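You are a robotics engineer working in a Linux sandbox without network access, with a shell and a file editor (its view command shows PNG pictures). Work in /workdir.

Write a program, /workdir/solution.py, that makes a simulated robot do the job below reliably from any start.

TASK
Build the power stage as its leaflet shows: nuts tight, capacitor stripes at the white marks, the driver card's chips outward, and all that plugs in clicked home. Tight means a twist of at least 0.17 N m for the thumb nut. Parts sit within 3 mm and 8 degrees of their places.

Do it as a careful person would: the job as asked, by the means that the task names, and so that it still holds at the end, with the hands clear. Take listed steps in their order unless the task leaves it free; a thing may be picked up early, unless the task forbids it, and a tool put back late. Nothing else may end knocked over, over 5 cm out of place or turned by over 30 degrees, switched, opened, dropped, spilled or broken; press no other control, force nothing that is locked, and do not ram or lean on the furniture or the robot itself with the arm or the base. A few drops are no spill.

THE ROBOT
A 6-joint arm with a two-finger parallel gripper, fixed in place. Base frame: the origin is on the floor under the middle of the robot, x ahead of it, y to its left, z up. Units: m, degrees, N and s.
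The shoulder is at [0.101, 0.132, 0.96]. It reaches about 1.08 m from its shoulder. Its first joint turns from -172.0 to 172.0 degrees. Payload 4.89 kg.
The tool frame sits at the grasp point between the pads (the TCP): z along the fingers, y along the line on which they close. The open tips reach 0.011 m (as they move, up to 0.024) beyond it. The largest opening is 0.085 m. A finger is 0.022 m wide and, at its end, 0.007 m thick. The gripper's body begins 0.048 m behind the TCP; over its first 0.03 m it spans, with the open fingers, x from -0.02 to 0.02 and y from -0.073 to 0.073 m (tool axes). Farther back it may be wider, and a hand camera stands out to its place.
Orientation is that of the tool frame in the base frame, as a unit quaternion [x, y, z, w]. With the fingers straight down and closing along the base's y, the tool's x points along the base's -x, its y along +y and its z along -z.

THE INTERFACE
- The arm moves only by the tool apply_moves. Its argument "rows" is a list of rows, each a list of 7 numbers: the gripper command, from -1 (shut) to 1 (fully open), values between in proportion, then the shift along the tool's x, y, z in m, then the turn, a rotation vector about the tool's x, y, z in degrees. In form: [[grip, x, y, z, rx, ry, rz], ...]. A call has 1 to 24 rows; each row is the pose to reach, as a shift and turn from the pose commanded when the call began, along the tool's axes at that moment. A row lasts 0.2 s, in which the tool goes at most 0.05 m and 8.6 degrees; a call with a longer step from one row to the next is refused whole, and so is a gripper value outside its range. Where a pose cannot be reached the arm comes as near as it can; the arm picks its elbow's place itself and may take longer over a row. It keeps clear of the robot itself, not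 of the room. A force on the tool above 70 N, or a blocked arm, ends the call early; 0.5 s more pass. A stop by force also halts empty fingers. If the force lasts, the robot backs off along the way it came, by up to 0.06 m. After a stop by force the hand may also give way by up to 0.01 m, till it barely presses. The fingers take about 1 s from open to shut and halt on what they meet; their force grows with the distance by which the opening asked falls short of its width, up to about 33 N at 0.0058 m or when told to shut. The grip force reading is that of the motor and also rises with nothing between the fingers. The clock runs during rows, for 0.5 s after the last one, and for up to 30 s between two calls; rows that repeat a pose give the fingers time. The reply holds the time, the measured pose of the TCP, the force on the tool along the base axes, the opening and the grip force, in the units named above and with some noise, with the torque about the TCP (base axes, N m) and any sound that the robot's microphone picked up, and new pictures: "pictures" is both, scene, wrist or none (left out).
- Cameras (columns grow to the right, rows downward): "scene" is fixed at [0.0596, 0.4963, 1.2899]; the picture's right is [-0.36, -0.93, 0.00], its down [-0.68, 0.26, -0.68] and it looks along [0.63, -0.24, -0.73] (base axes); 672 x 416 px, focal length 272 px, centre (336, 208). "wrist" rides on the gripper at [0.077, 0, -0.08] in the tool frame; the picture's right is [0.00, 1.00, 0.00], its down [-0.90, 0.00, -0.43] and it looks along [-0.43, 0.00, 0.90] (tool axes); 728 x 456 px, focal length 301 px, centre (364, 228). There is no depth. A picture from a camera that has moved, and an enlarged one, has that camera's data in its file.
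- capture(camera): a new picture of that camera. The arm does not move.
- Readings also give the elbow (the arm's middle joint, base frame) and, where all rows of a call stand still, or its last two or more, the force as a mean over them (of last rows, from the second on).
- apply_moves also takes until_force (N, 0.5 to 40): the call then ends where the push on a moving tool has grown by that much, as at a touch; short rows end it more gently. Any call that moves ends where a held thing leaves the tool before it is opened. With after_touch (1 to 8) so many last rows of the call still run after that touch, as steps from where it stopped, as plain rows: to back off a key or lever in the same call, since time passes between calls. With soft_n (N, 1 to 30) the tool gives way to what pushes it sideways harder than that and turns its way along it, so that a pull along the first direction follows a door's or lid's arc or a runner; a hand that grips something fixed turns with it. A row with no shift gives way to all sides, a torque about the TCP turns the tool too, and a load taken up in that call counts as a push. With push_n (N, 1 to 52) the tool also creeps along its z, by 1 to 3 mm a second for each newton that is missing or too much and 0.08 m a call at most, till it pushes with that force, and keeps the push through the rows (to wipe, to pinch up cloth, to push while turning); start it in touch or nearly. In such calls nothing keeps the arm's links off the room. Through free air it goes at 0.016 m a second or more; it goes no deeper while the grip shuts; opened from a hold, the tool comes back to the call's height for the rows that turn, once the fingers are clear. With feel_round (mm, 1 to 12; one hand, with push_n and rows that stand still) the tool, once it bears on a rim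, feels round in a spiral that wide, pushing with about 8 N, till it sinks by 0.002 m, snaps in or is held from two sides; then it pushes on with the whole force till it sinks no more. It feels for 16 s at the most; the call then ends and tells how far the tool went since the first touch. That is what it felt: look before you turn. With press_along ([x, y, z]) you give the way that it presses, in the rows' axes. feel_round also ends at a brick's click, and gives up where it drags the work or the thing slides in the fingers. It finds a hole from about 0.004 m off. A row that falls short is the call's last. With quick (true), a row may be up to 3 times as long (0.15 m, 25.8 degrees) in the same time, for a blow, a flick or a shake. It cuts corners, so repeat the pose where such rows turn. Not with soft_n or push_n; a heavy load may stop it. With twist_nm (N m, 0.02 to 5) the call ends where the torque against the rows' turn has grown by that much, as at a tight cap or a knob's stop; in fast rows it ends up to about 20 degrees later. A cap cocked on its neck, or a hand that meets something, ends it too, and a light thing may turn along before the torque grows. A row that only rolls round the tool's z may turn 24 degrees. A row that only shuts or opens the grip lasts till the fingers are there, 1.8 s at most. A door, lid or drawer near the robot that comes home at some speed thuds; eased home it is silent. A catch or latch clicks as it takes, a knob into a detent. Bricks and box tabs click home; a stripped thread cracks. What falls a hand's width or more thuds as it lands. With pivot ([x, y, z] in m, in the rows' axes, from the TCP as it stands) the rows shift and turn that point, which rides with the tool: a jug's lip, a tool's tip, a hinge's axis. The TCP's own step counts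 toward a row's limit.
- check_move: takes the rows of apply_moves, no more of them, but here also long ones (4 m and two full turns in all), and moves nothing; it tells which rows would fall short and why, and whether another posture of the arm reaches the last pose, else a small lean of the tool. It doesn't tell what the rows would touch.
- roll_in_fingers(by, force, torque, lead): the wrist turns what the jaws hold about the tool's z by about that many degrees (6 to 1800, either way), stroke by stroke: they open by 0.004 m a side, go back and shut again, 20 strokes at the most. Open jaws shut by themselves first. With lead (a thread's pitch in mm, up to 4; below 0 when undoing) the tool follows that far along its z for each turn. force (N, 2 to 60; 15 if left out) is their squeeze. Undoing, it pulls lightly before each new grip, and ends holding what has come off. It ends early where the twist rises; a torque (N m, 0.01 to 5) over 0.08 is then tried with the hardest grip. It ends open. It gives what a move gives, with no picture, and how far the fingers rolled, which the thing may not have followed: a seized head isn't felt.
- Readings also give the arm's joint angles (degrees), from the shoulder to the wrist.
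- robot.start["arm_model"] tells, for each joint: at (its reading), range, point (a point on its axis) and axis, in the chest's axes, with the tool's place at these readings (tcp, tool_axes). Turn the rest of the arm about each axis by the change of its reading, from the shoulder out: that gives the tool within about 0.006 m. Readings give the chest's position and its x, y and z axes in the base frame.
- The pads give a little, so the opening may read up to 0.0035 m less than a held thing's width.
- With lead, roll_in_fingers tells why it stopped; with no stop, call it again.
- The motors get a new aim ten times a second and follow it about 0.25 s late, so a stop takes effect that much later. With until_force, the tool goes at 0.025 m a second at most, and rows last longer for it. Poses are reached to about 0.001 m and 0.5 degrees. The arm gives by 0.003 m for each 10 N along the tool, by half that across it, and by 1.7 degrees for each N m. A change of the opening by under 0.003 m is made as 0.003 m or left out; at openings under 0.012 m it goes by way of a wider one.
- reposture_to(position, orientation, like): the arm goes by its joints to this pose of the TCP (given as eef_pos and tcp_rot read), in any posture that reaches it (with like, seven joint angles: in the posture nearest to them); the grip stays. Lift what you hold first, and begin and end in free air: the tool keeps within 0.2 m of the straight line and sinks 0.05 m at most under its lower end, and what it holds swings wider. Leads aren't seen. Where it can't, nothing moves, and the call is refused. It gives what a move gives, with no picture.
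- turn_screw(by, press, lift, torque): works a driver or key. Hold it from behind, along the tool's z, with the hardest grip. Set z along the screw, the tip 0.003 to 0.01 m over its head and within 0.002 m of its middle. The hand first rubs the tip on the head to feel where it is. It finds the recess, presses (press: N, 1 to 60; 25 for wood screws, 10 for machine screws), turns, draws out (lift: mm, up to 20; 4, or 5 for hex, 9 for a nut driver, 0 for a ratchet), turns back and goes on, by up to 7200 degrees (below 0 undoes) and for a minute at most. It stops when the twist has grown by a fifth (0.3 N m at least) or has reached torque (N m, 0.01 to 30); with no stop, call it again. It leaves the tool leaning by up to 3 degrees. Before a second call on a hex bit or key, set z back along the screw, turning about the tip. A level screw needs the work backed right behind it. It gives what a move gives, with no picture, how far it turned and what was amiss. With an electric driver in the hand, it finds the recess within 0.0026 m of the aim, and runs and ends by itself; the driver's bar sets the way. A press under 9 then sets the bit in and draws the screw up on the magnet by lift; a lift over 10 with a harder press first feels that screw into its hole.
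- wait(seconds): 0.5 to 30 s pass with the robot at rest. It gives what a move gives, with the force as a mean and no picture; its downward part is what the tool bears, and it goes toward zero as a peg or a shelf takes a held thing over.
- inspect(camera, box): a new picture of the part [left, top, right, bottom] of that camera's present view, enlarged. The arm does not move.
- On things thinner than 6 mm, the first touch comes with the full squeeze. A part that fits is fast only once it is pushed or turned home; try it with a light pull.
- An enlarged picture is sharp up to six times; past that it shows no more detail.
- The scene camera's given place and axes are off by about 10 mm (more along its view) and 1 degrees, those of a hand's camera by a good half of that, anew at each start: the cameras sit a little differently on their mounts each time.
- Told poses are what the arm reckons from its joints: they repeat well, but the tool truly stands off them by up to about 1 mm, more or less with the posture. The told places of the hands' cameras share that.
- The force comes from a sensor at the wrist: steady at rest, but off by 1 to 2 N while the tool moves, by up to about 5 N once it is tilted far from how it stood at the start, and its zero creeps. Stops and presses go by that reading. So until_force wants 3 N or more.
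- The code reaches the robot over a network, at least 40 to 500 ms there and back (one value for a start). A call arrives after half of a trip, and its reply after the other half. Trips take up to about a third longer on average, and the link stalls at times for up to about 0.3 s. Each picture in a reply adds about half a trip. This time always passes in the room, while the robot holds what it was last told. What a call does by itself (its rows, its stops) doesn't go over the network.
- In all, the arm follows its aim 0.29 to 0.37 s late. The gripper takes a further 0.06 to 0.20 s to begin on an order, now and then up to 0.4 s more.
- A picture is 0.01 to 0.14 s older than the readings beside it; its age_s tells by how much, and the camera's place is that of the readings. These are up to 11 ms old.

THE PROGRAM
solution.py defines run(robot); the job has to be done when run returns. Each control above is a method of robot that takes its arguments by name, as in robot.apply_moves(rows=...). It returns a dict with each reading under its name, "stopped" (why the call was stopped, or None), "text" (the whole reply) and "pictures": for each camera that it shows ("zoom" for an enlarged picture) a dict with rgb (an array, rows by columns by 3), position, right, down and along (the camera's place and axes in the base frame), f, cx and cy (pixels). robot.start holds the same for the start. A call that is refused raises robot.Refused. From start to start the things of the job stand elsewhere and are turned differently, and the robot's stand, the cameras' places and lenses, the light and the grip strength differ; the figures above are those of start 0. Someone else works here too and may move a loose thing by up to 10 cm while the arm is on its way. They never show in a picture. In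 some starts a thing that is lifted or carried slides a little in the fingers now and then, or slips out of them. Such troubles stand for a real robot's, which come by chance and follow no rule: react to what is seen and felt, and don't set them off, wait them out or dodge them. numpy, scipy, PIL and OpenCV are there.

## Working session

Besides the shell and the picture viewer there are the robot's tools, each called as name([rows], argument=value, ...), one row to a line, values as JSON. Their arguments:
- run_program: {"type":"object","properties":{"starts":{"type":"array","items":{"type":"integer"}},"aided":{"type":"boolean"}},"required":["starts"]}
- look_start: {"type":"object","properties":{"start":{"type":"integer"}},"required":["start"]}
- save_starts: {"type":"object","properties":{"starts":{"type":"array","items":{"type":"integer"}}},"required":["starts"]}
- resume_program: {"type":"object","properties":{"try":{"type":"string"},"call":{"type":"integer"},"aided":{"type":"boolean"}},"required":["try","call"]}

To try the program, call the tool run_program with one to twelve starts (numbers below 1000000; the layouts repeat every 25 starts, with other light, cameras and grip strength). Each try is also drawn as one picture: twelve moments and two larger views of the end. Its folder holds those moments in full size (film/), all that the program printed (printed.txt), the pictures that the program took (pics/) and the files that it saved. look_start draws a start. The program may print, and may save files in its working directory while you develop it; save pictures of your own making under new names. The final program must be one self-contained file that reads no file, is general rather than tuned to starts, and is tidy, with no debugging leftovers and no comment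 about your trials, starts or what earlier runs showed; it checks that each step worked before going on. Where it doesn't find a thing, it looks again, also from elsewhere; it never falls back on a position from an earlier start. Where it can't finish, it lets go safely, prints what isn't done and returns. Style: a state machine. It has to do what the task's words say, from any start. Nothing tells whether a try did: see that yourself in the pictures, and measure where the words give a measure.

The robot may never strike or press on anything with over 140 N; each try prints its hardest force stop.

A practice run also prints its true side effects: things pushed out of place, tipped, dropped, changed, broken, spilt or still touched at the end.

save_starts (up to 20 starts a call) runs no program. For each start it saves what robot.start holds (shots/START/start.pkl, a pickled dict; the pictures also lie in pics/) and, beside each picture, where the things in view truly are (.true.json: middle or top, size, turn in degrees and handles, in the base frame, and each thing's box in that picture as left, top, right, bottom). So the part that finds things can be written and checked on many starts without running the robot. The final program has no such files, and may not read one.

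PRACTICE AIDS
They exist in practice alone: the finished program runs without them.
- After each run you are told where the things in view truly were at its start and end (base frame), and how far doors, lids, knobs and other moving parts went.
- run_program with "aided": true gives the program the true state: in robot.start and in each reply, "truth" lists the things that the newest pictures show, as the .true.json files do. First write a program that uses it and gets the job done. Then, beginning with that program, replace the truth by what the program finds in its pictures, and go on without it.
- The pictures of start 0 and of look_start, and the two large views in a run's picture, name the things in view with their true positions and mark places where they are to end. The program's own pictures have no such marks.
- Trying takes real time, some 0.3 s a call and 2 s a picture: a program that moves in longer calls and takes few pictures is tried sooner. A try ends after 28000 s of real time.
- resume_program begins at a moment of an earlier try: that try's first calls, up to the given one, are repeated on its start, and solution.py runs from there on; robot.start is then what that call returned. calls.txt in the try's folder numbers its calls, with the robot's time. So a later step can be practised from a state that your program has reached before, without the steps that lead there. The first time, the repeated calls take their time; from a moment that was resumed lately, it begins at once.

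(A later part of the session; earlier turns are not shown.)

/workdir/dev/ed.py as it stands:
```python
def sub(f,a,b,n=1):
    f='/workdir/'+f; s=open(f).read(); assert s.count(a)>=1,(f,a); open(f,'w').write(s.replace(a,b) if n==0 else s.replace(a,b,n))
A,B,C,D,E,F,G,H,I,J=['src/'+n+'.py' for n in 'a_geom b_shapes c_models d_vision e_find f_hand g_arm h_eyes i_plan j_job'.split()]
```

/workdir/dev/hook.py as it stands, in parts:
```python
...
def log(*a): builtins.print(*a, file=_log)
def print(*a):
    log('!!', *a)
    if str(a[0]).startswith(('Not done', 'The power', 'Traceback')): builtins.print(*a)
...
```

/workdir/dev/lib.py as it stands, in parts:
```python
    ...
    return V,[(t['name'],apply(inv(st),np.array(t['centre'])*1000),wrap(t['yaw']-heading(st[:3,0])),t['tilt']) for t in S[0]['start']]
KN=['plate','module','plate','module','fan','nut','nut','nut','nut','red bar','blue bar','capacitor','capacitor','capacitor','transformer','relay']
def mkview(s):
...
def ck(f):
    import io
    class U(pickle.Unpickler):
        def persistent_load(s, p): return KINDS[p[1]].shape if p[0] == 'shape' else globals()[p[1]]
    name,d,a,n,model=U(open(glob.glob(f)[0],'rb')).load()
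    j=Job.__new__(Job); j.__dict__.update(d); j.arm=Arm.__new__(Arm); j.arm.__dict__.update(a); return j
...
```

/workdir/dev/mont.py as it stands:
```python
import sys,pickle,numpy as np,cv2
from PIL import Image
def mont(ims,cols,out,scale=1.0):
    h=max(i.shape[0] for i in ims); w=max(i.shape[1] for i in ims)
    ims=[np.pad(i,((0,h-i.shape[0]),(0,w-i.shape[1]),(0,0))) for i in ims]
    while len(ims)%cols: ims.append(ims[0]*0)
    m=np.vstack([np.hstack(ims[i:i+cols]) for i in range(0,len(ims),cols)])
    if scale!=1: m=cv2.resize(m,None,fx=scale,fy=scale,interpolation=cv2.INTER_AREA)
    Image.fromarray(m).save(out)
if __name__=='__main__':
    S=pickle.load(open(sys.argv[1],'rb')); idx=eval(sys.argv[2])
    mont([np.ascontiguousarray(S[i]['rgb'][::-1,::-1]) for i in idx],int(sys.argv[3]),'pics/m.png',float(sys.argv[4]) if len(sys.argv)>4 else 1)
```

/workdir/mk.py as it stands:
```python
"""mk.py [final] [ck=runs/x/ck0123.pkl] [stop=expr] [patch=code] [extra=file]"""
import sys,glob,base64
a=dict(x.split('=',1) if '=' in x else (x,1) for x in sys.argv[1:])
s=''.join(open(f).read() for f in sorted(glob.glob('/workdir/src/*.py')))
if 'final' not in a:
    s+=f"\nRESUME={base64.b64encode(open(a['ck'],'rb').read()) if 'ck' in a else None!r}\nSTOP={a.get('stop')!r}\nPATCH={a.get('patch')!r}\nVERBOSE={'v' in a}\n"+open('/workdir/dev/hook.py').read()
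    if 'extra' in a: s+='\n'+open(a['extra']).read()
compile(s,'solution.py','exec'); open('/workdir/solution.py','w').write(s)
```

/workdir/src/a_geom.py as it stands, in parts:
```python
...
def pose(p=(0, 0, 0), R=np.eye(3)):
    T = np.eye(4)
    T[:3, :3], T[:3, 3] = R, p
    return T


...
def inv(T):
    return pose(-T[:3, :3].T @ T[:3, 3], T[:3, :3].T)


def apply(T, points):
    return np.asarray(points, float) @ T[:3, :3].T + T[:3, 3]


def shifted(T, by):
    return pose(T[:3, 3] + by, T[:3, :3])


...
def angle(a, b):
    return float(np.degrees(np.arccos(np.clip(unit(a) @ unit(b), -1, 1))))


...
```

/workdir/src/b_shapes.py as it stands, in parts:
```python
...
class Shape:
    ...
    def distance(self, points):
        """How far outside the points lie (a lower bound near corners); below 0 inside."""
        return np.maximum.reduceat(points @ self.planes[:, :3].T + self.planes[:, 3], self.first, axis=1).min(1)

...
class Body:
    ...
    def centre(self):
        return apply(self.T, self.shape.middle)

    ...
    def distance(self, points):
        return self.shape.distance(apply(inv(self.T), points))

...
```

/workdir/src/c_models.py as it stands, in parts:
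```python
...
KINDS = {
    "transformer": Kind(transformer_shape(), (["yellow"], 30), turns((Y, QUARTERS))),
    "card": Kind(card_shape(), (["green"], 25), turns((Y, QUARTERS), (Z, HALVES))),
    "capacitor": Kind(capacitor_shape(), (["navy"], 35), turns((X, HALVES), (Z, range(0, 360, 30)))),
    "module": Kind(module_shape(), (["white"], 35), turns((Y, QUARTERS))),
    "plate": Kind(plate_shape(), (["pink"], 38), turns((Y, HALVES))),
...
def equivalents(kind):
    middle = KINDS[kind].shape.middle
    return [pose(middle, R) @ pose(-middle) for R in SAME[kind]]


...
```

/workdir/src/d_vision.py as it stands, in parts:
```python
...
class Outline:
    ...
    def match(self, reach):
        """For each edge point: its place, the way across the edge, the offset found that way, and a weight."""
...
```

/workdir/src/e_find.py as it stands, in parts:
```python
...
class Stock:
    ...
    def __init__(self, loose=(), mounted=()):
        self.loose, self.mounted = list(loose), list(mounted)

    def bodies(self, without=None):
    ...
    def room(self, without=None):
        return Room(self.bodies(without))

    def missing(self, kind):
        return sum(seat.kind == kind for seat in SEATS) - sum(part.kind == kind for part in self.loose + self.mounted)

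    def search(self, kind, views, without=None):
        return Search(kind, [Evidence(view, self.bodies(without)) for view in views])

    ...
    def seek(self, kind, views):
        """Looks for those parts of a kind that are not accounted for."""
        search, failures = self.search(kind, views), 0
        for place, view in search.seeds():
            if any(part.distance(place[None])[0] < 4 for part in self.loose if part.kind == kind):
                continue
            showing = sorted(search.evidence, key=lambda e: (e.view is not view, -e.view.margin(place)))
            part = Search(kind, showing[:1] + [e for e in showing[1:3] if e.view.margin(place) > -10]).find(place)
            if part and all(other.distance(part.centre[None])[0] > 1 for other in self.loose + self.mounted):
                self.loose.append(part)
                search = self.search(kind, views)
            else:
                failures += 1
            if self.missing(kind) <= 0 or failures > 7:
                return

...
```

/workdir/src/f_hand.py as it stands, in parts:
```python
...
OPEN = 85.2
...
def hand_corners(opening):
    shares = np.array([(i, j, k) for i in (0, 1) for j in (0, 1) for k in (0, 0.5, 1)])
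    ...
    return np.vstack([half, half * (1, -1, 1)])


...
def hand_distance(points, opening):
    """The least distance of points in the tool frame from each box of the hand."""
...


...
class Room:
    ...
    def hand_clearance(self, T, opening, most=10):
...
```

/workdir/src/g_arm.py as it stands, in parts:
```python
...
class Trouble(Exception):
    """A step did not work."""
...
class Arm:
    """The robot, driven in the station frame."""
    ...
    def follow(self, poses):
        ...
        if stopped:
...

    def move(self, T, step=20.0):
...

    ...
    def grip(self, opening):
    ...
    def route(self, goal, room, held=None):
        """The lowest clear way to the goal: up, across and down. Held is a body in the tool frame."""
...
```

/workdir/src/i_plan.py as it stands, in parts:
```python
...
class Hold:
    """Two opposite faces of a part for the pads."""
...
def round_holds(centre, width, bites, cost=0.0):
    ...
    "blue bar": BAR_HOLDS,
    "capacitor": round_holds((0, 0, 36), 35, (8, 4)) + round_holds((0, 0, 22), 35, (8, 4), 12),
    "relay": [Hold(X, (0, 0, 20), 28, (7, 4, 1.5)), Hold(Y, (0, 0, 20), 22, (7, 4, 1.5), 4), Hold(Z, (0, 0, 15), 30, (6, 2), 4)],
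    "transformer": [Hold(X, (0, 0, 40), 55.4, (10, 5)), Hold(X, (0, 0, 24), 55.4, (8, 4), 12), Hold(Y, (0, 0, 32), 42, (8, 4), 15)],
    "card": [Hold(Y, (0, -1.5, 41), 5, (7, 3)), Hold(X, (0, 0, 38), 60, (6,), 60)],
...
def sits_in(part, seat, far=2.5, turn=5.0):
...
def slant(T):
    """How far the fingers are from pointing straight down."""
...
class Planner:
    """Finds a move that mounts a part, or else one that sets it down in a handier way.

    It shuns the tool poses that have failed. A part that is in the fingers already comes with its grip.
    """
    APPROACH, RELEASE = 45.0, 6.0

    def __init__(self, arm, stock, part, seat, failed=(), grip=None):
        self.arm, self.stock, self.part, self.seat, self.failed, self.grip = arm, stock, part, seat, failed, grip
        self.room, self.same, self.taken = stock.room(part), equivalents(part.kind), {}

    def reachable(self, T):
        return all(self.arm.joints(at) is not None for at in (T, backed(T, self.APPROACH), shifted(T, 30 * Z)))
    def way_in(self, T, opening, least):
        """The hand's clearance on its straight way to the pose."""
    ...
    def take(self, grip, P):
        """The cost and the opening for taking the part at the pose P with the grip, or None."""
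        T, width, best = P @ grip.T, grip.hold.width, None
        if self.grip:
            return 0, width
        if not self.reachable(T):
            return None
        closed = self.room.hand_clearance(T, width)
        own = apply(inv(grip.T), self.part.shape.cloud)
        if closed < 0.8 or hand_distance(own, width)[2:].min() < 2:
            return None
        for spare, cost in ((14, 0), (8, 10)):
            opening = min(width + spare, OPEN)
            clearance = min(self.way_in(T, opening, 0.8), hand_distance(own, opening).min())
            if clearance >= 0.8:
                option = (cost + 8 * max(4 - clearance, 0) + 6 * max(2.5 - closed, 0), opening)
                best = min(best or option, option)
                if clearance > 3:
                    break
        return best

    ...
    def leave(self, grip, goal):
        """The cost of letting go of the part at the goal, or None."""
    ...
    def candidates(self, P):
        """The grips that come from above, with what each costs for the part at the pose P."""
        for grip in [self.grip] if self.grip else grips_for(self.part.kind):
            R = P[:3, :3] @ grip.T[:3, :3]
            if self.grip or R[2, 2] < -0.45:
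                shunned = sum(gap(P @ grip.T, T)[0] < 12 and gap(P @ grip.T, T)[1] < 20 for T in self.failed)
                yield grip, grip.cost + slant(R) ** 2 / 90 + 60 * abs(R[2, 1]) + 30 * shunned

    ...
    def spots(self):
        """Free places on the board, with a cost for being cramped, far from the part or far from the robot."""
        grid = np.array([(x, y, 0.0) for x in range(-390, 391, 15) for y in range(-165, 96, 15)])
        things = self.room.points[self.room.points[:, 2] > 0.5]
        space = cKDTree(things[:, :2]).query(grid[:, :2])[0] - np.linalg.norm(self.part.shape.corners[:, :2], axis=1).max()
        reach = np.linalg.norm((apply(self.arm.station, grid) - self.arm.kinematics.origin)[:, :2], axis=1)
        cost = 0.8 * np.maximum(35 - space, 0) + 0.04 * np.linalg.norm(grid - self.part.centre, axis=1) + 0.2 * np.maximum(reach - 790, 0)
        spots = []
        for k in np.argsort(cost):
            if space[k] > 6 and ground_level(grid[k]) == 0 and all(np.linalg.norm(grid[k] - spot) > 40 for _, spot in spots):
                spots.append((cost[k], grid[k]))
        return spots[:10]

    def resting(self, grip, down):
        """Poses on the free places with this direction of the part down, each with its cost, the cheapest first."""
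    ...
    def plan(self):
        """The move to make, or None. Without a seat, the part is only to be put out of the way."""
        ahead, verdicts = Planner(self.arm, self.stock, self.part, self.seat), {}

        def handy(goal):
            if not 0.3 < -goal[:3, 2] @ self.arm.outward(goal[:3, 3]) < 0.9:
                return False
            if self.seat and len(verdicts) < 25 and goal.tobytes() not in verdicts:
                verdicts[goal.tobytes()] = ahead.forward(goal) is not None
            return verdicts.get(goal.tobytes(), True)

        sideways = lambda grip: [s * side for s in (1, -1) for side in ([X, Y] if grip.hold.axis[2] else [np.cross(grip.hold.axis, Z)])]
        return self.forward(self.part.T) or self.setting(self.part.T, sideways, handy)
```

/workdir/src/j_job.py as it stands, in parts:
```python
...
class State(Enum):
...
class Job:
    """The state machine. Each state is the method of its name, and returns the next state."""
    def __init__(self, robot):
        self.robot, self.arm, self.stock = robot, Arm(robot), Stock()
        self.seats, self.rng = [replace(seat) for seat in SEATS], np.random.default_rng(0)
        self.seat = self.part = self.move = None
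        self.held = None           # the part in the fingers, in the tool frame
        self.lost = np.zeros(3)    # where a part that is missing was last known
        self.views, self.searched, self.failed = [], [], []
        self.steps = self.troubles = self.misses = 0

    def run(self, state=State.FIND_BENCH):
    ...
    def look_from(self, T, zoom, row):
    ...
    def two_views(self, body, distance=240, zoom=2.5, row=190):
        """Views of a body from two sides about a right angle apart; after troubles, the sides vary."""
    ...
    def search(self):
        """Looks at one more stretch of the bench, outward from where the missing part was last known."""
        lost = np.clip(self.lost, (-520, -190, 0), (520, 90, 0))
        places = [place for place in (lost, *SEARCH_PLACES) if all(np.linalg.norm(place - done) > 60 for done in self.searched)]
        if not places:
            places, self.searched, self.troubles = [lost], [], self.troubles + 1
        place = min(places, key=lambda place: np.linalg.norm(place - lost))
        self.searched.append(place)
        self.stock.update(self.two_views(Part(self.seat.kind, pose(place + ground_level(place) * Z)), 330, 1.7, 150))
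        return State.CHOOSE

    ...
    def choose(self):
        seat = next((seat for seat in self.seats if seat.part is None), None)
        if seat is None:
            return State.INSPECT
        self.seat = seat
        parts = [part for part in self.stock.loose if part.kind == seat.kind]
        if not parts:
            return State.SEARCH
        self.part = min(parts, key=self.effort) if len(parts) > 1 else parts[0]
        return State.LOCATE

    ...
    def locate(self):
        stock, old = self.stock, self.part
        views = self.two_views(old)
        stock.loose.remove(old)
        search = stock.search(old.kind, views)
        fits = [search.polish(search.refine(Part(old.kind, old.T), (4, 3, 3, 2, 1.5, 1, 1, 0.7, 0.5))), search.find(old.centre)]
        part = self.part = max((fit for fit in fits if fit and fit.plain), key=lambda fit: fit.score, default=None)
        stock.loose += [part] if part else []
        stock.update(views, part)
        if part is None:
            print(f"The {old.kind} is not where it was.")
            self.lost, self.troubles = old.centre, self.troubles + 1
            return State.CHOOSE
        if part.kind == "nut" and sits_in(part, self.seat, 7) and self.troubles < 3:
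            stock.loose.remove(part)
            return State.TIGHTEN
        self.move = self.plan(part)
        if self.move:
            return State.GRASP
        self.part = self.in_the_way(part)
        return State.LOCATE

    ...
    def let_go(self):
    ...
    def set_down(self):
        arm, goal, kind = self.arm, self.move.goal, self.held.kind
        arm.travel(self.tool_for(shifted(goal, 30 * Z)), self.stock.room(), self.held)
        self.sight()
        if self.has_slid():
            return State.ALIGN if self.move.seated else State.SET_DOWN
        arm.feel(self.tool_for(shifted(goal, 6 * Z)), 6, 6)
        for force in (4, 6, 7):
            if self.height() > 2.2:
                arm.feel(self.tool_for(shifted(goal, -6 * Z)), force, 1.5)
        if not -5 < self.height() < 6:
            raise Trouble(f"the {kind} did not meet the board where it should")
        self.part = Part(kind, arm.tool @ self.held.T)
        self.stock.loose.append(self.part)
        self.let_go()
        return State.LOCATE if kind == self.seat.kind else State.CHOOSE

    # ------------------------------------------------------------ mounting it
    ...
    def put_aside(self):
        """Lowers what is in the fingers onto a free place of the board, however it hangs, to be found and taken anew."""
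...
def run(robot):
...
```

View /workdir/pics/m.png

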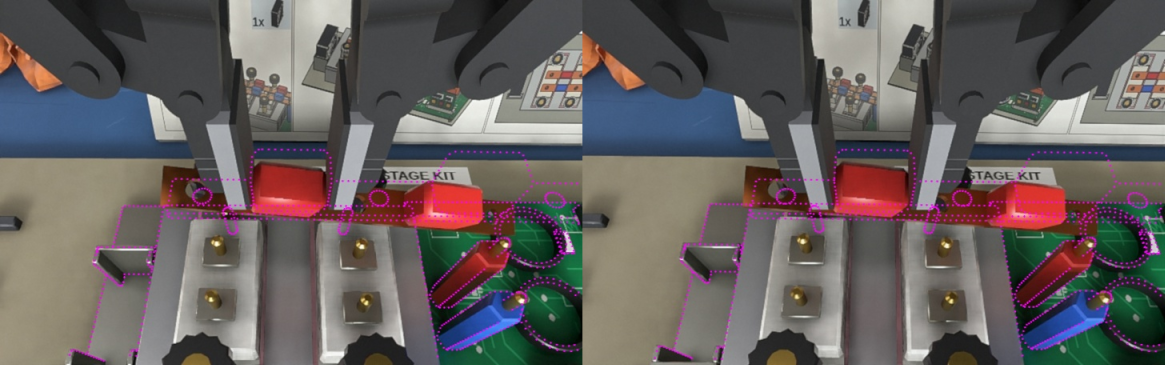

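```bash
cd /workdir; grep -n "LOCATE relay" runs/026_start18/log.txt | head -3; cat > dev/t_x.py <<'E'
exec(open('/workdir/dev/lib.py').read())
import re
n=[int(re.match(r'#(\d+)',l)[1]) for l in open('/workdir/runs/026_start18/log.txt') if 'GRASP relay' in l][2]
j=ck(f'/workdir/runs/026_start18/ck{n:04d}.pkl'); p=j.part
print(p.T.round(2))
P=Planner(j.arm,j.stock,p,j.seat,[])
for g,c in P.candidates(p.T):
    lean=angle(g.T[:3,2],-Z); T=p.T@g.T
    if lean<76 and abs(g.hold.axis[2])<.1 and g.T[2,0]>0 and lean>45:
        corners=apply(T,hand_corners(g.hold.width)); own=apply(inv(g.T),p.shape.cloud)
        print(g.hold.width,round(lean),round(slant(T)),g.cost,P.reachable(T),P.take(g,p.T),P.room.hand_clearance(T,g.hold.width).round(1),corners[:,2].min().round(1),hand_distance(own,g.hold.width).round(1),sum(P.leave(g,goal) is not None for _,goal in P.resting(g,-Z)))
E
python3 dev/t_x.py
```

```text
417:#481 t1638 LOCATE relay
430:#499 t1678 LOCATE relay
443:#516 t1710 LOCATE relay
[[ -0.77  -0.01   0.64 289.81]
 [ -0.64   0.01  -0.77  11.07]
 [ -0.    -1.    -0.01  11.34]
 [  0.     0.     0.     1.  ]]
28 50 41 0.0 True None -1.4 -1.4 [  0.    0.   16.2  22.2  39.8  50.5  18.2  49.7  79.7  80.   90.9 151.7] 79
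28 50 41 8.0 True None 0.0 0.8 [  0.    0.   19.2  25.2  42.8  53.5  21.2  52.7  82.7  83.   93.8 154.7] 84
28 50 41 16.0 True None 0.0 2.7 [  0.    0.   21.7  27.7  45.3  56.   23.7  55.2  85.2  85.4  96.1 157.2] 87
28 60 31 0.0 True None -0.6 -0.6 [  0.    0.   16.5  22.5  40.1  50.8  18.5  50.   80.   79.8  92.2 152. ] 49
28 60 31 8.0 True None 0.0 2.0 [  0.    0.   19.5  25.5  43.1  53.8  21.5  53.   83.   82.7  95.  155. ] 50
28 60 31 16.0 True None 0.0 4.1 [  0.    0.   22.   28.   45.6  56.3  24.   55.5  85.5  85.2  97.3 157.5] 51
28 70 21 0.0 True None 0.0 0.6 [  0.    0.   17.3  23.3  40.9  51.6  19.3  50.7  80.7  80.   93.7 152.7] 14
28 70 21 8.0 True None 0.0 3.4 [  0.    0.   20.3  26.3  43.9  54.6  22.3  53.7  83.7  83.   96.5 155.7] 15
28 70 21 16.0 True None 0.7 5.7 [  0.    0.   22.8  28.8  46.4  57.1  24.8  56.2  86.2  85.5  98.9 158.2] 15
```

```bash
cd /workdir; python3 - <<'E'
exec(open('/workdir/dev/ed.py').read())
sub(I,'''round_holds((0, 0, 22), 35, (8, 4), 12),''','''round_holds((0, 0, 22), 35, (8, 4), 12) + [Hold(Z, (0, 0, 25), 50.3, (8, 4), 15)],''')
sub(I,'''Hold(Y, (0, 0, 32), 42, (8, 4), 15)],''','''Hold(Y, (0, 0, 32), 42, (8, 4), 15),
                    Hold(Z, (0, 0, 27.9), 55.8, (8, 4), 20)],''')
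sub(I,'''    It shuns the tool poses that have failed. A part that is in the fingers already comes with its grip.
''','''    It shuns the tool poses that have been tried. A part that is in the fingers already comes with its grip.
''')
sub(I,'''    def __init__(self, arm, stock, part, seat, failed=(), grip=None):
        self.arm, self.stock, self.part, self.seat, self.failed, self.grip = arm, stock, part, seat, failed, grip
        self.room, self.same, self.taken = stock.room(part), equivalents(part.kind), {}
''','''    def __init__(self, arm, stock, part, seat, tried=(), grip=None, least=0.8):
        self.arm, self.stock, self.part, self.seat, self.tried, self.grip = arm, stock, part, seat, tried, grip
        self.room, self.same, self.taken, self.least = stock.room(part), equivalents(part.kind), {}, least
''')
sub(I,'if closed < 0.8 or','if closed < self.least or')
sub(I,'self.way_in(T, opening, 0.8)','self.way_in(T, opening, self.least)')
sub(I,'if clearance >= 0.8:','if clearance >= self.least:')
sub(I,'for T in self.failed)','for T in self.tried)')
sub(I,'''        spots = []
''','''        cost += 40 * sum(np.linalg.norm(grid[:, :2] - T[:2, 3], axis=1) < 45 for T in self.tried)
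        spots = []
''')
sub(I,'Planner(self.arm, self.stock, self.part, self.seat), {}','Planner(self.arm, self.stock, self.part, self.seat, least=2.5), {}')
sub(I,'cost for being cramped, far from the part or far from the robot.','cost for being cramped, far from the part or from the robot, or used before.')
sub(J,'self.failed','self.tried',0)
sub(J,'''        self.stock.loose.append(self.part)
        self.let_go()
''','''        self.stock.loose.append(self.part)
        self.tried.append(arm.tool)
        self.let_go()
''')
sub(J,'''        if not parts:
            return State.SEARCH
''','''        if not parts or len(self.searched) < 4 and any(self.stock.missing(kind) > 0 for kind in KINDS):
            return State.SEARCH
''')
sub(J,'''        views = self.two_views(old)
        stock.loose.remove(old)
''','''        poses = self.outlooks(old)
        views = [self.look_from(T, 2.5, 190) for T in poses]
        stock.loose.remove(old)
''')
E
grep -n "two_views" src/j_job.py
```

```text
71:    def two_views(self, body, distance=240, zoom=2.5, row=190):
141:        self.stock.update(self.two_views(Part(self.seat.kind, pose(place + ground_level(place) * Z)), 330, 1.7, 150))
391:        if not (self.in_place(part, seat, [self.arm.picture(2, 250)]) or self.in_place(part, seat, self.two_views(part))):
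431:        views = self.two_views(CHASSIS, 330, 1.7, 150)
434:            if seat.kind != "plate" and not (self.in_place(part, seat, views) or self.in_place(part, seat, self.two_views(part))):
```

```bash
cd /workdir; python3 - <<'E'
exec(open('/workdir/dev/ed.py').read())
sub(J,'''        poses = self.outlooks(old)
        views = [self.look_from(T, 2.5, 190) for T in poses]
        stock.loose.remove(old)
''','''        stock.doubted.append(old)
        if stock.doubts(old) > 2:
            stock.loose.remove(old)
            return State.CHOOSE
        views = self.two_views(old)
        stock.loose.remove(old)
''')
sub(J,'''        if part.kind == "nut" and sits_in(part, self.seat, 7) and self.troubles < 3:
            stock.loose.remove(part)
            return State.TIGHTEN
''','''        stock.doubted.pop()
        if not self.seat.clicks and sits_in(part, self.seat, 7 if part.kind == "nut" else 2) and self.troubles < 3:
            stock.loose.remove(part)
            return State.TIGHTEN if part.kind == "nut" else State.CHECK
''')
sub(J,'places, self.searched, self.troubles = [lost], [], self.troubles + 1','places, self.searched, self.stock.doubted, self.troubles = [lost], [], [], self.troubles + 1')
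sub(E,'''        self.loose, self.mounted = list(loose), list(mounted)
''','''        self.loose, self.mounted, self.doubted = list(loose), list(mounted), []
''')
sub(E,'''    def search(self, kind, views, without=None):''','''    def doubts(self, part):
        """How often a close look has failed to show such a part there."""
        return sum(other.kind == part.kind and np.linalg.norm(other.centre - part.centre) < 25 for other in self.doubted)

    def search(self, kind, views, without=None):''')
sub(E,'if part and all(other.distance(part.centre[None])[0] > 1','if part and self.doubts(part) < 2 and all(other.distance(part.centre[None])[0] > 1')
E
cat > dev/x_drop.py <<'E'
# deliberate drops, to practise the recovery
import random
DROP_P = 0.5
_rnd = random.Random(int(time.time() * 1000) % 100000 + os.getpid())
_state = dict(job=None, at=None, done=set())
_grasp = Job.grasp
def grasp(s):
    _state['at'] = None; nxt = _grasp(s); _state['job'] = s
    if s.held is not None and id(s.seat) not in _state['done'] and (nxt is State.ALIGN or _rnd.random() < 0.3):
        _state['done'].add(id(s.seat))
        if _rnd.random() < DROP_P: _state['at'] = _rnd.choice([('travel', _rnd.uniform(0.1, 0.7)), ('travel', _rnd.uniform(0.6, 1)), ('travel', 1), ('settle', 1), ('settle', 1)]) if nxt is State.ALIGN else ('travel', _rnd.uniform(0.1, 1))
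    return nxt
Job.grasp = grasp
def _drop(a):
    j = _state['job']; log('!! DROP', j.held.kind, _state['at'], (a.tool @ j.held.T @ pose(j.held.shape.middle))[:3, 3].round()); _state['at'] = None
    a.grip(min(a.opening + 7, OPEN)); a.run([a.tool] * 2); a.move(shifted(a.tool, 15 * Z)); a.grip(0)
    raise Trouble('dropped on purpose')
_travel = Arm.travel
def travel(a, goal, room, held=None):
    if held is None or not _state['at'] or _state['at'][0] != 'travel': return _travel(a, goal, room, held)
    poses = a.route(goal, room, held); a.follow(poses[:max(1, round(len(poses) * _state['at'][1]))]); _drop(a)
Arm.travel = travel
_settle2 = Arm.settle
def settle(a, T, *k):
    if not _state['at'] or _state['at'][0] != 'settle': return _settle2(a, T, *k)
    a.move(shifted(T, _rnd.uniform(0, 15) * Z)); _drop(a)
Arm.settle = settle
_finish = Job.finish
def finish(s):
    seat = s.seat
    if seat is None or seat.part is not None or seat not in s.seats: return _finish(s)
    log('!! GIVE UP', seat.kind)
    if s.held: s.put_aside()
    early = ('plate', 'module')
    s.seats = [x for x in s.seats if x is not seat and not (seat.kind in early and x.part is None and x.kind in early + ('nut', 'red bar', 'blue bar'))]
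    s.troubles, s.tried, s.searched, s.seat = 0, [], [0] * 0, None
    s.steps = 0
    return State.CHOOSE
Job.finish = finish
LIMIT = 1500
E
python3 mk.py extra=dev/x_drop.py; cat rep.py
```

```text
"""rep.py RUN : troubles of each start"""
import sys,glob,re
for r in sorted(glob.glob(f'/workdir/runs/{sys.argv[1]}*'),key=lambda r:int(r.split('start')[1])):
    L=open(r+'/log.txt').read().splitlines(); cur=''; out=[]; wi=[]
    for l in L:
        if l.startswith('#'): cur=l
        elif l.startswith('!!'): out.append(f"  {cur.split()[0]} {' '.join(cur.split()[3:])}: {l[3:110]}")
        elif 'feel_round' in l: wi.append(cur.split()[0]+cur.split()[-1][:5])
    print(r.split('/')[-1],cur,'| work_in',' '.join(wi)); print('\n'.join(out[:int(sys.argv[2]) if len(sys.argv)>2 else 7]+(['  ...',out[-1]] if len(out)>7 else [])))
```

run_program(starts=[43,44,42,26,28,32,34,37])

```text
start 43: the program ran to its end; ended at 2328 s after 822 calls; force stops 0; side effects: none; picture: runs/027_start43/film.png
truly, at the start (base frame, m): pink insulator plate middle [0.436, 0.62, 0.759], turned -45.0 degrees; white switching module middle [0.334, 0.511, 0.769], turned -41.0 degrees; pink insulator plate middle [0.383, 0.673, 0.759], turned -45.0 degrees; white switching module middle [0.284, 0.56, 0.769], turned -51.0 degrees; small square fan middle [0.264, 0.666, 0.78], turned -112.0 degrees; thumb nut middle [0.327, 0.41, 0.76], turned 166.0 degrees; thumb nut middle [0.376, 0.333, 0.754], turned 177.0 degrees; thumb nut middle [0.474, 0.325, 0.76], turned -169.0 degrees; thumb nut middle [0.52, 0.3, 0.76], turned 77.0 degrees; red bus bar middle [0.58, 0.22, 0.761], turned -45.0 degrees; blue bus bar middle [0.56, 0.2, 0.766], turned -45.0 degrees; striped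 capacitor middle [0.663, 0.117, 0.768], turned -53.0 degrees; striped capacitor middle [0.721, 0.051, 0.768], turned 174.0 degrees; striped capacitor middle [0.811, 0.106, 0.768], turned -3.0 degrees; main transformer middle [0.726, 0.174, 0.772], turned -75.0 degrees; orange start relay middle [0.873, 0.258, 0.761], turned -133.0 degrees
truly, at the end (base frame, m): pink insulator plate middle [0.525, 0.475, 0.797], turned -45.0 degrees; white switching module middle [0.525, 0.475, 0.817], turned -45.0 degrees; pink insulator plate middle [0.568, 0.433, 0.797], turned -45.0 degrees; white switching module middle [0.568, 0.432, 0.817], turned 135.0 degrees; small square fan middle [0.482, 0.518, 0.786], turned -45.0 degrees; thumb nut middle [0.553, 0.504, 0.823], turned 76.0 degrees; thumb nut middle [0.326, 0.418, 0.77], turned -165.0 degrees; thumb nut middle [0.497, 0.447, 0.823], turned 33.0 degrees; thumb nut middle [0.539, 0.405, 0.823], turned 42.0 degrees; red bus bar middle [0.576, 0.441, 0.835], turned 135.0 degrees; blue bus bar middle [0.559, 0.424, 0.835], turned -45.0 degrees; striped capacitor middle [0.65, 0.35, 0.793], turned -44.0 degrees; striped capacitor middle [0.616, 0.316, 0.793], turned -49.0 degrees; striped capacitor middle [0.684, 0.384, 0.793], turned -44.0 degrees; main transformer middle [0.733, 0.332, 0.796], turned -45.0 degrees; orange start relay middle [0.693, 0.293, 0.783], turned 135.0 degrees
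The power stage is built.

start 44: the program ran to its end; ended at 2453 s after 892 calls; force stops 0; side effects: none; picture: runs/027_start44/film.png
truly, at the start (base frame, m): pink insulator plate middle [0.542, 0.655, 0.759], turned -45.0 degrees; white switching module middle [0.46, 0.556, 0.769], turned -70.0 degrees; pink insulator plate middle [0.489, 0.709, 0.759], turned -45.0 degrees; white switching module middle [0.351, 0.667, 0.769], turned 84.0 degrees; small square fan middle [0.455, 0.783, 0.78], turned -134.0 degrees; thumb nut middle [0.443, 0.452, 0.76], turned -61.0 degrees; thumb nut middle [0.537, 0.442, 0.76], turned 140.0 degrees; thumb nut middle [0.519, 0.347, 0.758], turned -158.0 degrees; thumb nut middle [0.585, 0.344, 0.77], turned -45.0 degrees; red bus bar middle [0.698, 0.267, 0.766], turned -45.0 degrees; blue bus bar middle [0.666, 0.235, 0.766], turned -45.0 degrees; striped capacitor middle [0.738, 0.155, 0.768], turned 52.0 degrees; striped capacitor middle [0.729, 0.1, 0.763], turned -5.0 degrees; striped capacitor middle [0.92, 0.157, 0.768], turned 133.0 degrees; main transformer middle [0.845, 0.214, 0.772], turned 76.0 degrees; orange start relay middle [0.944, 0.095, 0.761], turned -177.0 degrees
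truly, at the end (base frame, m): pink insulator plate middle [0.631, 0.51, 0.797], turned -44.0 degrees; white switching module middle [0.674, 0.468, 0.817], turned 135.0 degrees; pink insulator plate middle [0.673, 0.468, 0.797], turned -45.0 degrees; white switching module middle [0.632, 0.511, 0.817], turned -45.0 degrees; small square fan middle [0.589, 0.553, 0.786], turned 135.0 degrees; thumb nut middle [0.645, 0.44, 0.823], turned -122.0 degrees; thumb nut middle [0.702, 0.496, 0.823], turned 66.0 degrees; thumb nut middle [0.659, 0.539, 0.823], turned -178.0 degrees; thumb nut middle [0.603, 0.482, 0.823], turned 174.0 degrees; red bus bar middle [0.682, 0.477, 0.835], turned 135.0 degrees; blue bus bar middle [0.665, 0.46, 0.835], turned 135.0 degrees; striped capacitor middle [0.722, 0.351, 0.793], turned -46.0 degrees; striped capacitor middle [0.756, 0.385, 0.793], turned -46.0 degrees; striped capacitor middle [0.79, 0.419, 0.793], turned -45.0 degrees; main transformer middle [0.839, 0.368, 0.796], turned -45.0 degrees; orange start relay middle [0.799, 0.328, 0.783], turned 135.0 degrees
The power stage is built.

start 42: the program ran to its end; ended at 1318 s after 607 calls; force stops 0; side effects: none; picture: runs/027_start42/film.png
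truly, at the start (base frame, m): pink insulator plate middle [0.578, 0.691, 0.759], turned -45.0 degrees; white switching module middle [0.491, 0.56, 0.769], turned -49.0 degrees; pink insulator plate middle [0.525, 0.744, 0.759], turned -45.0 degrees; white switching module middle [0.426, 0.631, 0.769], turned -51.0 degrees; small square fan middle [0.419, 0.716, 0.78], turned -37.0 degrees; thumb nut middle [0.438, 0.504, 0.76], turned -87.0 degrees; thumb nut middle [0.496, 0.431, 0.756], turned -158.0 degrees; thumb nut middle [0.56, 0.416, 0.76], turned 98.0 degrees; thumb nut middle [0.653, 0.373, 0.76], turned -31.0 degrees; red bus bar middle [0.733, 0.302, 0.766], turned -45.0 degrees; blue bus bar middle [0.677, 0.269, 0.757], turned -21.0 degrees; striped capacitor middle [0.783, 0.18, 0.768], turned 119.0 degrees; striped capacitor middle [0.889, 0.141, 0.768], turned -77.0 degrees; striped capacitor middle [1.085, 0.058, 0.758], turned -1.0 degrees; main transformer middle [0.898, 0.27, 0.772], turned -60.0 degrees; orange start relay middle [1.064, 0.162, 0.756], turned 58.0 degrees
truly, at the end (base frame, m): pink insulator plate middle [0.666, 0.545, 0.797], turned -45.0 degrees; white switching module middle [0.491, 0.56, 0.769], turned -49.0 degrees; pink insulator plate middle [0.666, 0.546, 0.799], turned -45.0 degrees; white switching module middle [0.426, 0.631, 0.769], turned -51.0 degrees; small square fan middle [0.624, 0.588, 0.786], turned 135.0 degrees; thumb nut middle [0.438, 0.504, 0.76], turned -87.0 degrees; thumb nut middle [0.495, 0.432, 0.755], turned -175.0 degrees; thumb nut middle [0.56, 0.416, 0.76], turned 98.0 degrees; thumb nut middle [0.653, 0.373, 0.76], turned -31.0 degrees; red bus bar middle [0.733, 0.302, 0.766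], turned -45.0 degrees; blue bus bar middle [0.677, 0.269, 0.757], turned -21.0 degrees; striped capacitor middle [0.791, 0.421, 0.793], turned -44.0 degrees; striped capacitor middle [0.825, 0.455, 0.793], turned -46.0 degrees; striped capacitor middle [0.757, 0.387, 0.793], turned -46.0 degrees; main transformer middle [0.874, 0.403, 0.796], turned -45.0 degrees; orange start relay middle [1.065, 0.162, 0.756], turned 58.0 degrees
The power stage is built.

start 26: the program ran to its end; ended at 2134 s after 731 calls; force stops 0; side effects: ps relay on the floor; picture: runs/027_start26/film.png
truly, at the start (base frame, m): pink insulator plate middle [0.507, 0.691, 0.759], turned -45.0 degrees; white switching module middle [0.342, 0.571, 0.769], turned -145.0 degrees; pink insulator plate middle [0.454, 0.744, 0.759], turned -45.0 degrees; white switching module middle [0.267, 0.658, 0.769], turned 145.0 degrees; small square fan middle [0.411, 0.818, 0.78], turned -89.0 degrees; thumb nut middle [0.404, 0.496, 0.76], turned -102.0 degrees; thumb nut middle [0.456, 0.455, 0.76], turned -106.0 degrees; thumb nut middle [0.479, 0.385, 0.756], turned -133.0 degrees; thumb nut middle [0.568, 0.405, 0.76], turned 10.0 degrees; red bus bar middle [0.663, 0.302, 0.766], turned -45.0 degrees; blue bus bar middle [0.631, 0.27, 0.766], turned -45.0 degrees; striped capacitor middle [0.698, 0.164, 0.767], turned 119.0 degrees; striped capacitor middle [0.791, 0.146, 0.775], turned -10.0 degrees; striped capacitor middle [0.871, 0.107, 0.768], turned 174.0 degrees; main transformer middle [0.825, 0.252, 0.778], turned -33.0 degrees; orange start relay middle [0.801, 0.064, 0.761], turned -65.0 degrees
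truly, at the end (base frame, m): pink insulator plate middle [0.638, 0.504, 0.797], turned -45.0 degrees; white switching module middle [0.638, 0.503, 0.817], turned -45.0 degrees; pink insulator plate middle [0.595, 0.547, 0.797], turned -45.0 degrees; white switching module middle [0.596, 0.546, 0.817], turned -45.0 degrees; small square fan middle [0.553, 0.588, 0.786], turned -45.0 degrees; thumb nut middle [0.666, 0.532, 0.823], turned 52.0 degrees; thumb nut middle [0.624, 0.574, 0.823], turned 83.0 degrees; thumb nut middle [0.61, 0.475, 0.823], turned -52.0 degrees; thumb nut middle [0.567, 0.518, 0.823], turned 98.0 degrees; red bus bar middle [0.646, 0.512, 0.835], turned -45.0 degrees; blue bus bar middle [0.629, 0.495, 0.835], turned 135.0 degrees; striped capacitor middle [0.687, 0.387, 0.793], turned -43.0 degrees; striped capacitor middle [0.755, 0.455, 0.793], turned -45.0 degrees; striped capacitor middle [0.721, 0.421, 0.793], turned -44.0 degrees; main transformer middle [0.803, 0.403, 0.796], turned -45.0 degrees; orange start relay middle [0.262, 0.253, 0.011], turned -24.0 degrees
The power stage is built.

start 28: the program ran to its end; ended at 2286 s after 769 calls; force stops 0; side effects: none; picture: runs/027_start28/film.png
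truly, at the start (base frame, m): pink insulator plate middle [0.472, 0.797, 0.759], turned -45.0 degrees; white switching module middle [0.369, 0.687, 0.769], turned -41.0 degrees; pink insulator plate middle [0.419, 0.85, 0.759], turned -45.0 degrees; white switching module middle [0.269, 0.725, 0.769], turned -2.0 degrees; small square fan middle [0.295, 0.841, 0.78], turned -133.0 degrees; thumb nut middle [0.408, 0.6, 0.76], turned -94.0 degrees; thumb nut middle [0.443, 0.556, 0.77], turned -45.0 degrees; thumb nut middle [0.479, 0.521, 0.77], turned -45.0 degrees; thumb nut middle [0.515, 0.446, 0.76], turned -28.0 degrees; red bus bar middle [0.627, 0.408, 0.766], turned -45.0 degrees; blue bus bar middle [0.595, 0.376, 0.766], turned -45.0 degrees; striped capacitor middle [0.688, 0.294, 0.768], turned -16.0 degrees; striped capacitor middle [0.827, 0.212, 0.768], turned 86.0 degrees; striped capacitor middle [0.898, 0.264, 0.768], turned 124.0 degrees; main transformer middle [0.799, 0.409, 0.772], turned 139.0 degrees; orange start relay middle [0.957, 0.27, 0.756], turned 125.0 degrees
truly, at the end (base frame, m): pink insulator plate middle [0.56, 0.652, 0.797], turned -45.0 degrees; white switching module middle [0.602, 0.609, 0.817], turned -45.0 degrees; pink insulator plate middle [0.603, 0.609, 0.797], turned 135.0 degrees; white switching module middle [0.56, 0.651, 0.817], turned -45.0 degrees; small square fan middle [0.518, 0.694, 0.786], turned -45.0 degrees; thumb nut middle [0.631, 0.638, 0.823], turned 127.0 degrees; thumb nut middle [0.532, 0.623, 0.823], turned -59.0 degrees; thumb nut middle [0.588, 0.68, 0.823], turned -48.0 degrees; thumb nut middle [0.574, 0.581, 0.823], turned -75.0 degrees; red bus bar middle [0.611, 0.618, 0.835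], turned -45.0 degrees; blue bus bar middle [0.594, 0.601, 0.835], turned -45.0 degrees; striped capacitor middle [0.685, 0.527, 0.793], turned -47.0 degrees; striped capacitor middle [0.719, 0.561, 0.793], turned -45.0 degrees; striped capacitor middle [0.651, 0.493, 0.793], turned -46.0 degrees; main transformer middle [0.768, 0.509, 0.796], turned -45.0 degrees; orange start relay middle [0.728, 0.469, 0.783], turned 135.0 degrees
The power stage is built.

start 32: the program ran to its end; ended at 3120 s after 1468 calls; force stops 1, the hardest at 70 N; side effects: none; picture: runs/027_start32/film.png
truly, at the start (base frame, m): pink insulator plate middle [0.33, 0.797, 0.759], turned -45.0 degrees; white switching module middle [0.203, 0.665, 0.769], turned -24.0 degrees; pink insulator plate middle [0.277, 0.85, 0.759], turned -45.0 degrees; white switching module middle [0.092, 0.751, 0.769], turned 113.0 degrees; small square fan middle [0.165, 0.842, 0.78], turned -149.0 degrees; thumb nut middle [0.23, 0.569, 0.759], turned -175.0 degrees; thumb nut middle [0.302, 0.556, 0.77], turned -45.0 degrees; thumb nut middle [0.344, 0.534, 0.76], turned -70.0 degrees; thumb nut middle [0.325, 0.481, 0.76], turned 49.0 degrees; red bus bar middle [0.486, 0.408, 0.766], turned -45.0 degrees; blue bus bar middle [0.454, 0.376, 0.766], turned -45.0 degrees; striped capacitor middle [0.569, 0.329, 0.768], turned -156.0 degrees; striped capacitor middle [0.617, 0.294, 0.768], turned 141.0 degrees; striped capacitor middle [0.702, 0.224, 0.768], turned 10.0 degrees; main transformer middle [0.536, 0.222, 0.768], turned 57.0 degrees; orange start relay middle [0.769, 0.474, 0.761], turned -24.0 degrees
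truly, at the end (base frame, m): pink insulator plate middle [0.421, 0.65, 0.797], turned -45.0 degrees; white switching module middle [0.374, 0.678, 0.812], turned -45.0 degrees; pink insulator plate middle [0.462, 0.607, 0.797], turned -46.0 degrees; white switching module middle [0.715, 0.248, 0.769], turned 105.0 degrees; small square fan middle [0.253, 0.731, 0.78], turned -45.0 degrees; thumb nut middle [0.23, 0.57, 0.759], turned 150.0 degrees; thumb nut middle [0.303, 0.556, 0.77], turned -45.0 degrees; thumb nut middle [0.344, 0.534, 0.76], turned -70.0 degrees; thumb nut middle [0.326, 0.481, 0.76], turned 49.0 degrees; red bus bar middle [0.487, 0.407, 0.766], turned -45.0 degrees; blue bus bar middle [0.455, 0.376, 0.766], turned -45.0 degrees; striped capacitor middle [0.545, 0.524, 0.793], turned -45.0 degrees; striped capacitor middle [0.587, 0.333, 0.775], turned -56.0 degrees; striped capacitor middle [0.579, 0.558, 0.793], turned -45.0 degrees; main transformer middle [0.628, 0.506, 0.796], turned 135.0 degrees; orange start relay middle [0.588, 0.467, 0.783], turned -45.0 degrees
The power stage is built.

start 34: the program ran to its end; ended at 2169 s after 753 calls; force stops 0; side effects: none; picture: runs/027_start34/film.png
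truly, at the start (base frame, m): pink insulator plate middle [0.868, -0.189, 0.759], turned -135.0 degrees; white switching module middle [0.758, -0.086, 0.769], turned -131.0 degrees; pink insulator plate middle [0.921, -0.136, 0.759], turned -135.0 degrees; white switching module middle [0.808, -0.037, 0.769], turned -141.0 degrees; small square fan middle [0.892, -0.03, 0.78], turned -127.0 degrees; thumb nut middle [0.663, -0.098, 0.76], turned 102.0 degrees; thumb nut middle [0.631, -0.128, 0.76], turned 13.0 degrees; thumb nut middle [0.573, -0.176, 0.76], turned -40.0 degrees; thumb nut middle [0.557, -0.231, 0.77], turned -135.0 degrees; red bus bar middle [0.479, -0.344, 0.766], turned -135.0 degrees; blue bus bar middle [0.46, -0.282, 0.757], turned 62.0 degrees; striped capacitor middle [0.363, -0.394, 0.768], turned 3.0 degrees; striped capacitor middle [0.372, -0.467, 0.768], turned -49.0 degrees; striped capacitor middle [0.306, -0.479, 0.768], turned -12.0 degrees; main transformer middle [0.488, -0.53, 0.772], turned 49.0 degrees; orange start relay middle [0.504, -0.714, 0.751], turned 57.0 degrees
truly, at the end (base frame, m): pink insulator plate middle [0.722, -0.277, 0.797], turned -135.0 degrees; white switching module middle [0.722, -0.277, 0.817], turned 45.0 degrees; pink insulator plate middle [0.68, -0.32, 0.797], turned -135.0 degrees; white switching module middle [0.68, -0.32, 0.817], turned -135.0 degrees; small square fan middle [0.765, -0.235, 0.786], turned 45.0 degrees; thumb nut middle [0.708, -0.348, 0.823], turned -7.0 degrees; thumb nut middle [0.652, -0.291, 0.823], turned -86.0 degrees; thumb nut middle [0.751, -0.305, 0.823], turned -110.0 degrees; thumb nut middle [0.694, -0.249, 0.823], turned 142.0 degrees; red bus bar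 middle [0.688, -0.328, 0.835], turned -134.0 degrees; blue bus bar middle [0.671, -0.311, 0.835], turned 45.0 degrees; striped capacitor middle [0.597, -0.403, 0.793], turned -136.0 degrees; striped capacitor middle [0.631, -0.436, 0.793], turned -136.0 degrees; striped capacitor middle [0.563, -0.369, 0.793], turned -136.0 degrees; main transformer middle [0.58, -0.485, 0.796], turned 45.0 degrees; orange start relay middle [0.54, -0.446, 0.783], turned -135.0 degrees
The power stage is built.

start 37: the program ran to its end; ended at 3291 s after 1193 calls; force stops 0; side effects: none; picture: runs/027_start37/film.png
truly, at the start (base frame, m): pink insulator plate middle [0.401, 0.726, 0.759], turned -45.0 degrees; white switching module middle [0.273, 0.612, 0.769], turned -46.0 degrees; pink insulator plate middle [0.348, 0.779, 0.759], turned -45.0 degrees; white switching module middle [0.192, 0.704, 0.769], turned 35.0 degrees; small square fan middle [0.261, 0.868, 0.752], turned -112.0 degrees; thumb nut middle [0.284, 0.528, 0.76], turned 134.0 degrees; thumb nut middle [0.421, 0.485, 0.76], turned -106.0 degrees; thumb nut middle [0.452, 0.429, 0.76], turned 107.0 degrees; thumb nut middle [0.432, 0.388, 0.76], turned 115.0 degrees; red bus bar middle [0.556, 0.337, 0.766], turned -45.0 degrees; blue bus bar middle [0.525, 0.305, 0.766], turned -45.0 degrees; striped capacitor middle [0.621, 0.241, 0.768], turned -112.0 degrees; striped capacitor middle [0.664, 0.164, 0.768], turned 131.0 degrees; striped capacitor middle [0.807, 0.109, 0.762], turned 174.0 degrees; main transformer middle [0.73, 0.337, 0.772], turned -149.0 degrees; orange start relay middle [0.597, 0.154, 0.754], turned -126.0 degrees
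truly, at the end (base frame, m): pink insulator plate middle [0.452, 0.633, 0.791], turned -46.0 degrees; white switching module middle [0.273, 0.612, 0.769], turned -46.0 degrees; pink insulator plate middle [0.489, 0.581, 0.797], turned -45.0 degrees; white switching module middle [0.192, 0.704, 0.769], turned 35.0 degrees; small square fan middle [0.668, 0.251, 0.78], turned -45.0 degrees; thumb nut middle [0.284, 0.527, 0.76], turned 134.0 degrees; thumb nut middle [0.421, 0.485, 0.76], turned -106.0 degrees; thumb nut middle [0.452, 0.429, 0.76], turned 107.0 degrees; thumb nut middle [0.432, 0.388, 0.76], turned 115.0 degrees; red bus bar middle [0.557, 0.337, 0.766], turned -45.0 degrees; blue bus bar middle [0.525, 0.305, 0.766], turned -45.0 degrees; striped capacitor middle [0.649, 0.49, 0.793], turned -46.0 degrees; striped capacitor middle [0.599, 0.428, 0.793], turned -26.0 degrees; striped capacitor middle [0.278, 0.731, 0.775], turned -44.0 degrees; main transformer middle [0.697, 0.438, 0.796], turned 135.0 degrees; orange start relay middle [0.658, 0.399, 0.783], turned 135.0 degrees
The power stage is built.
```

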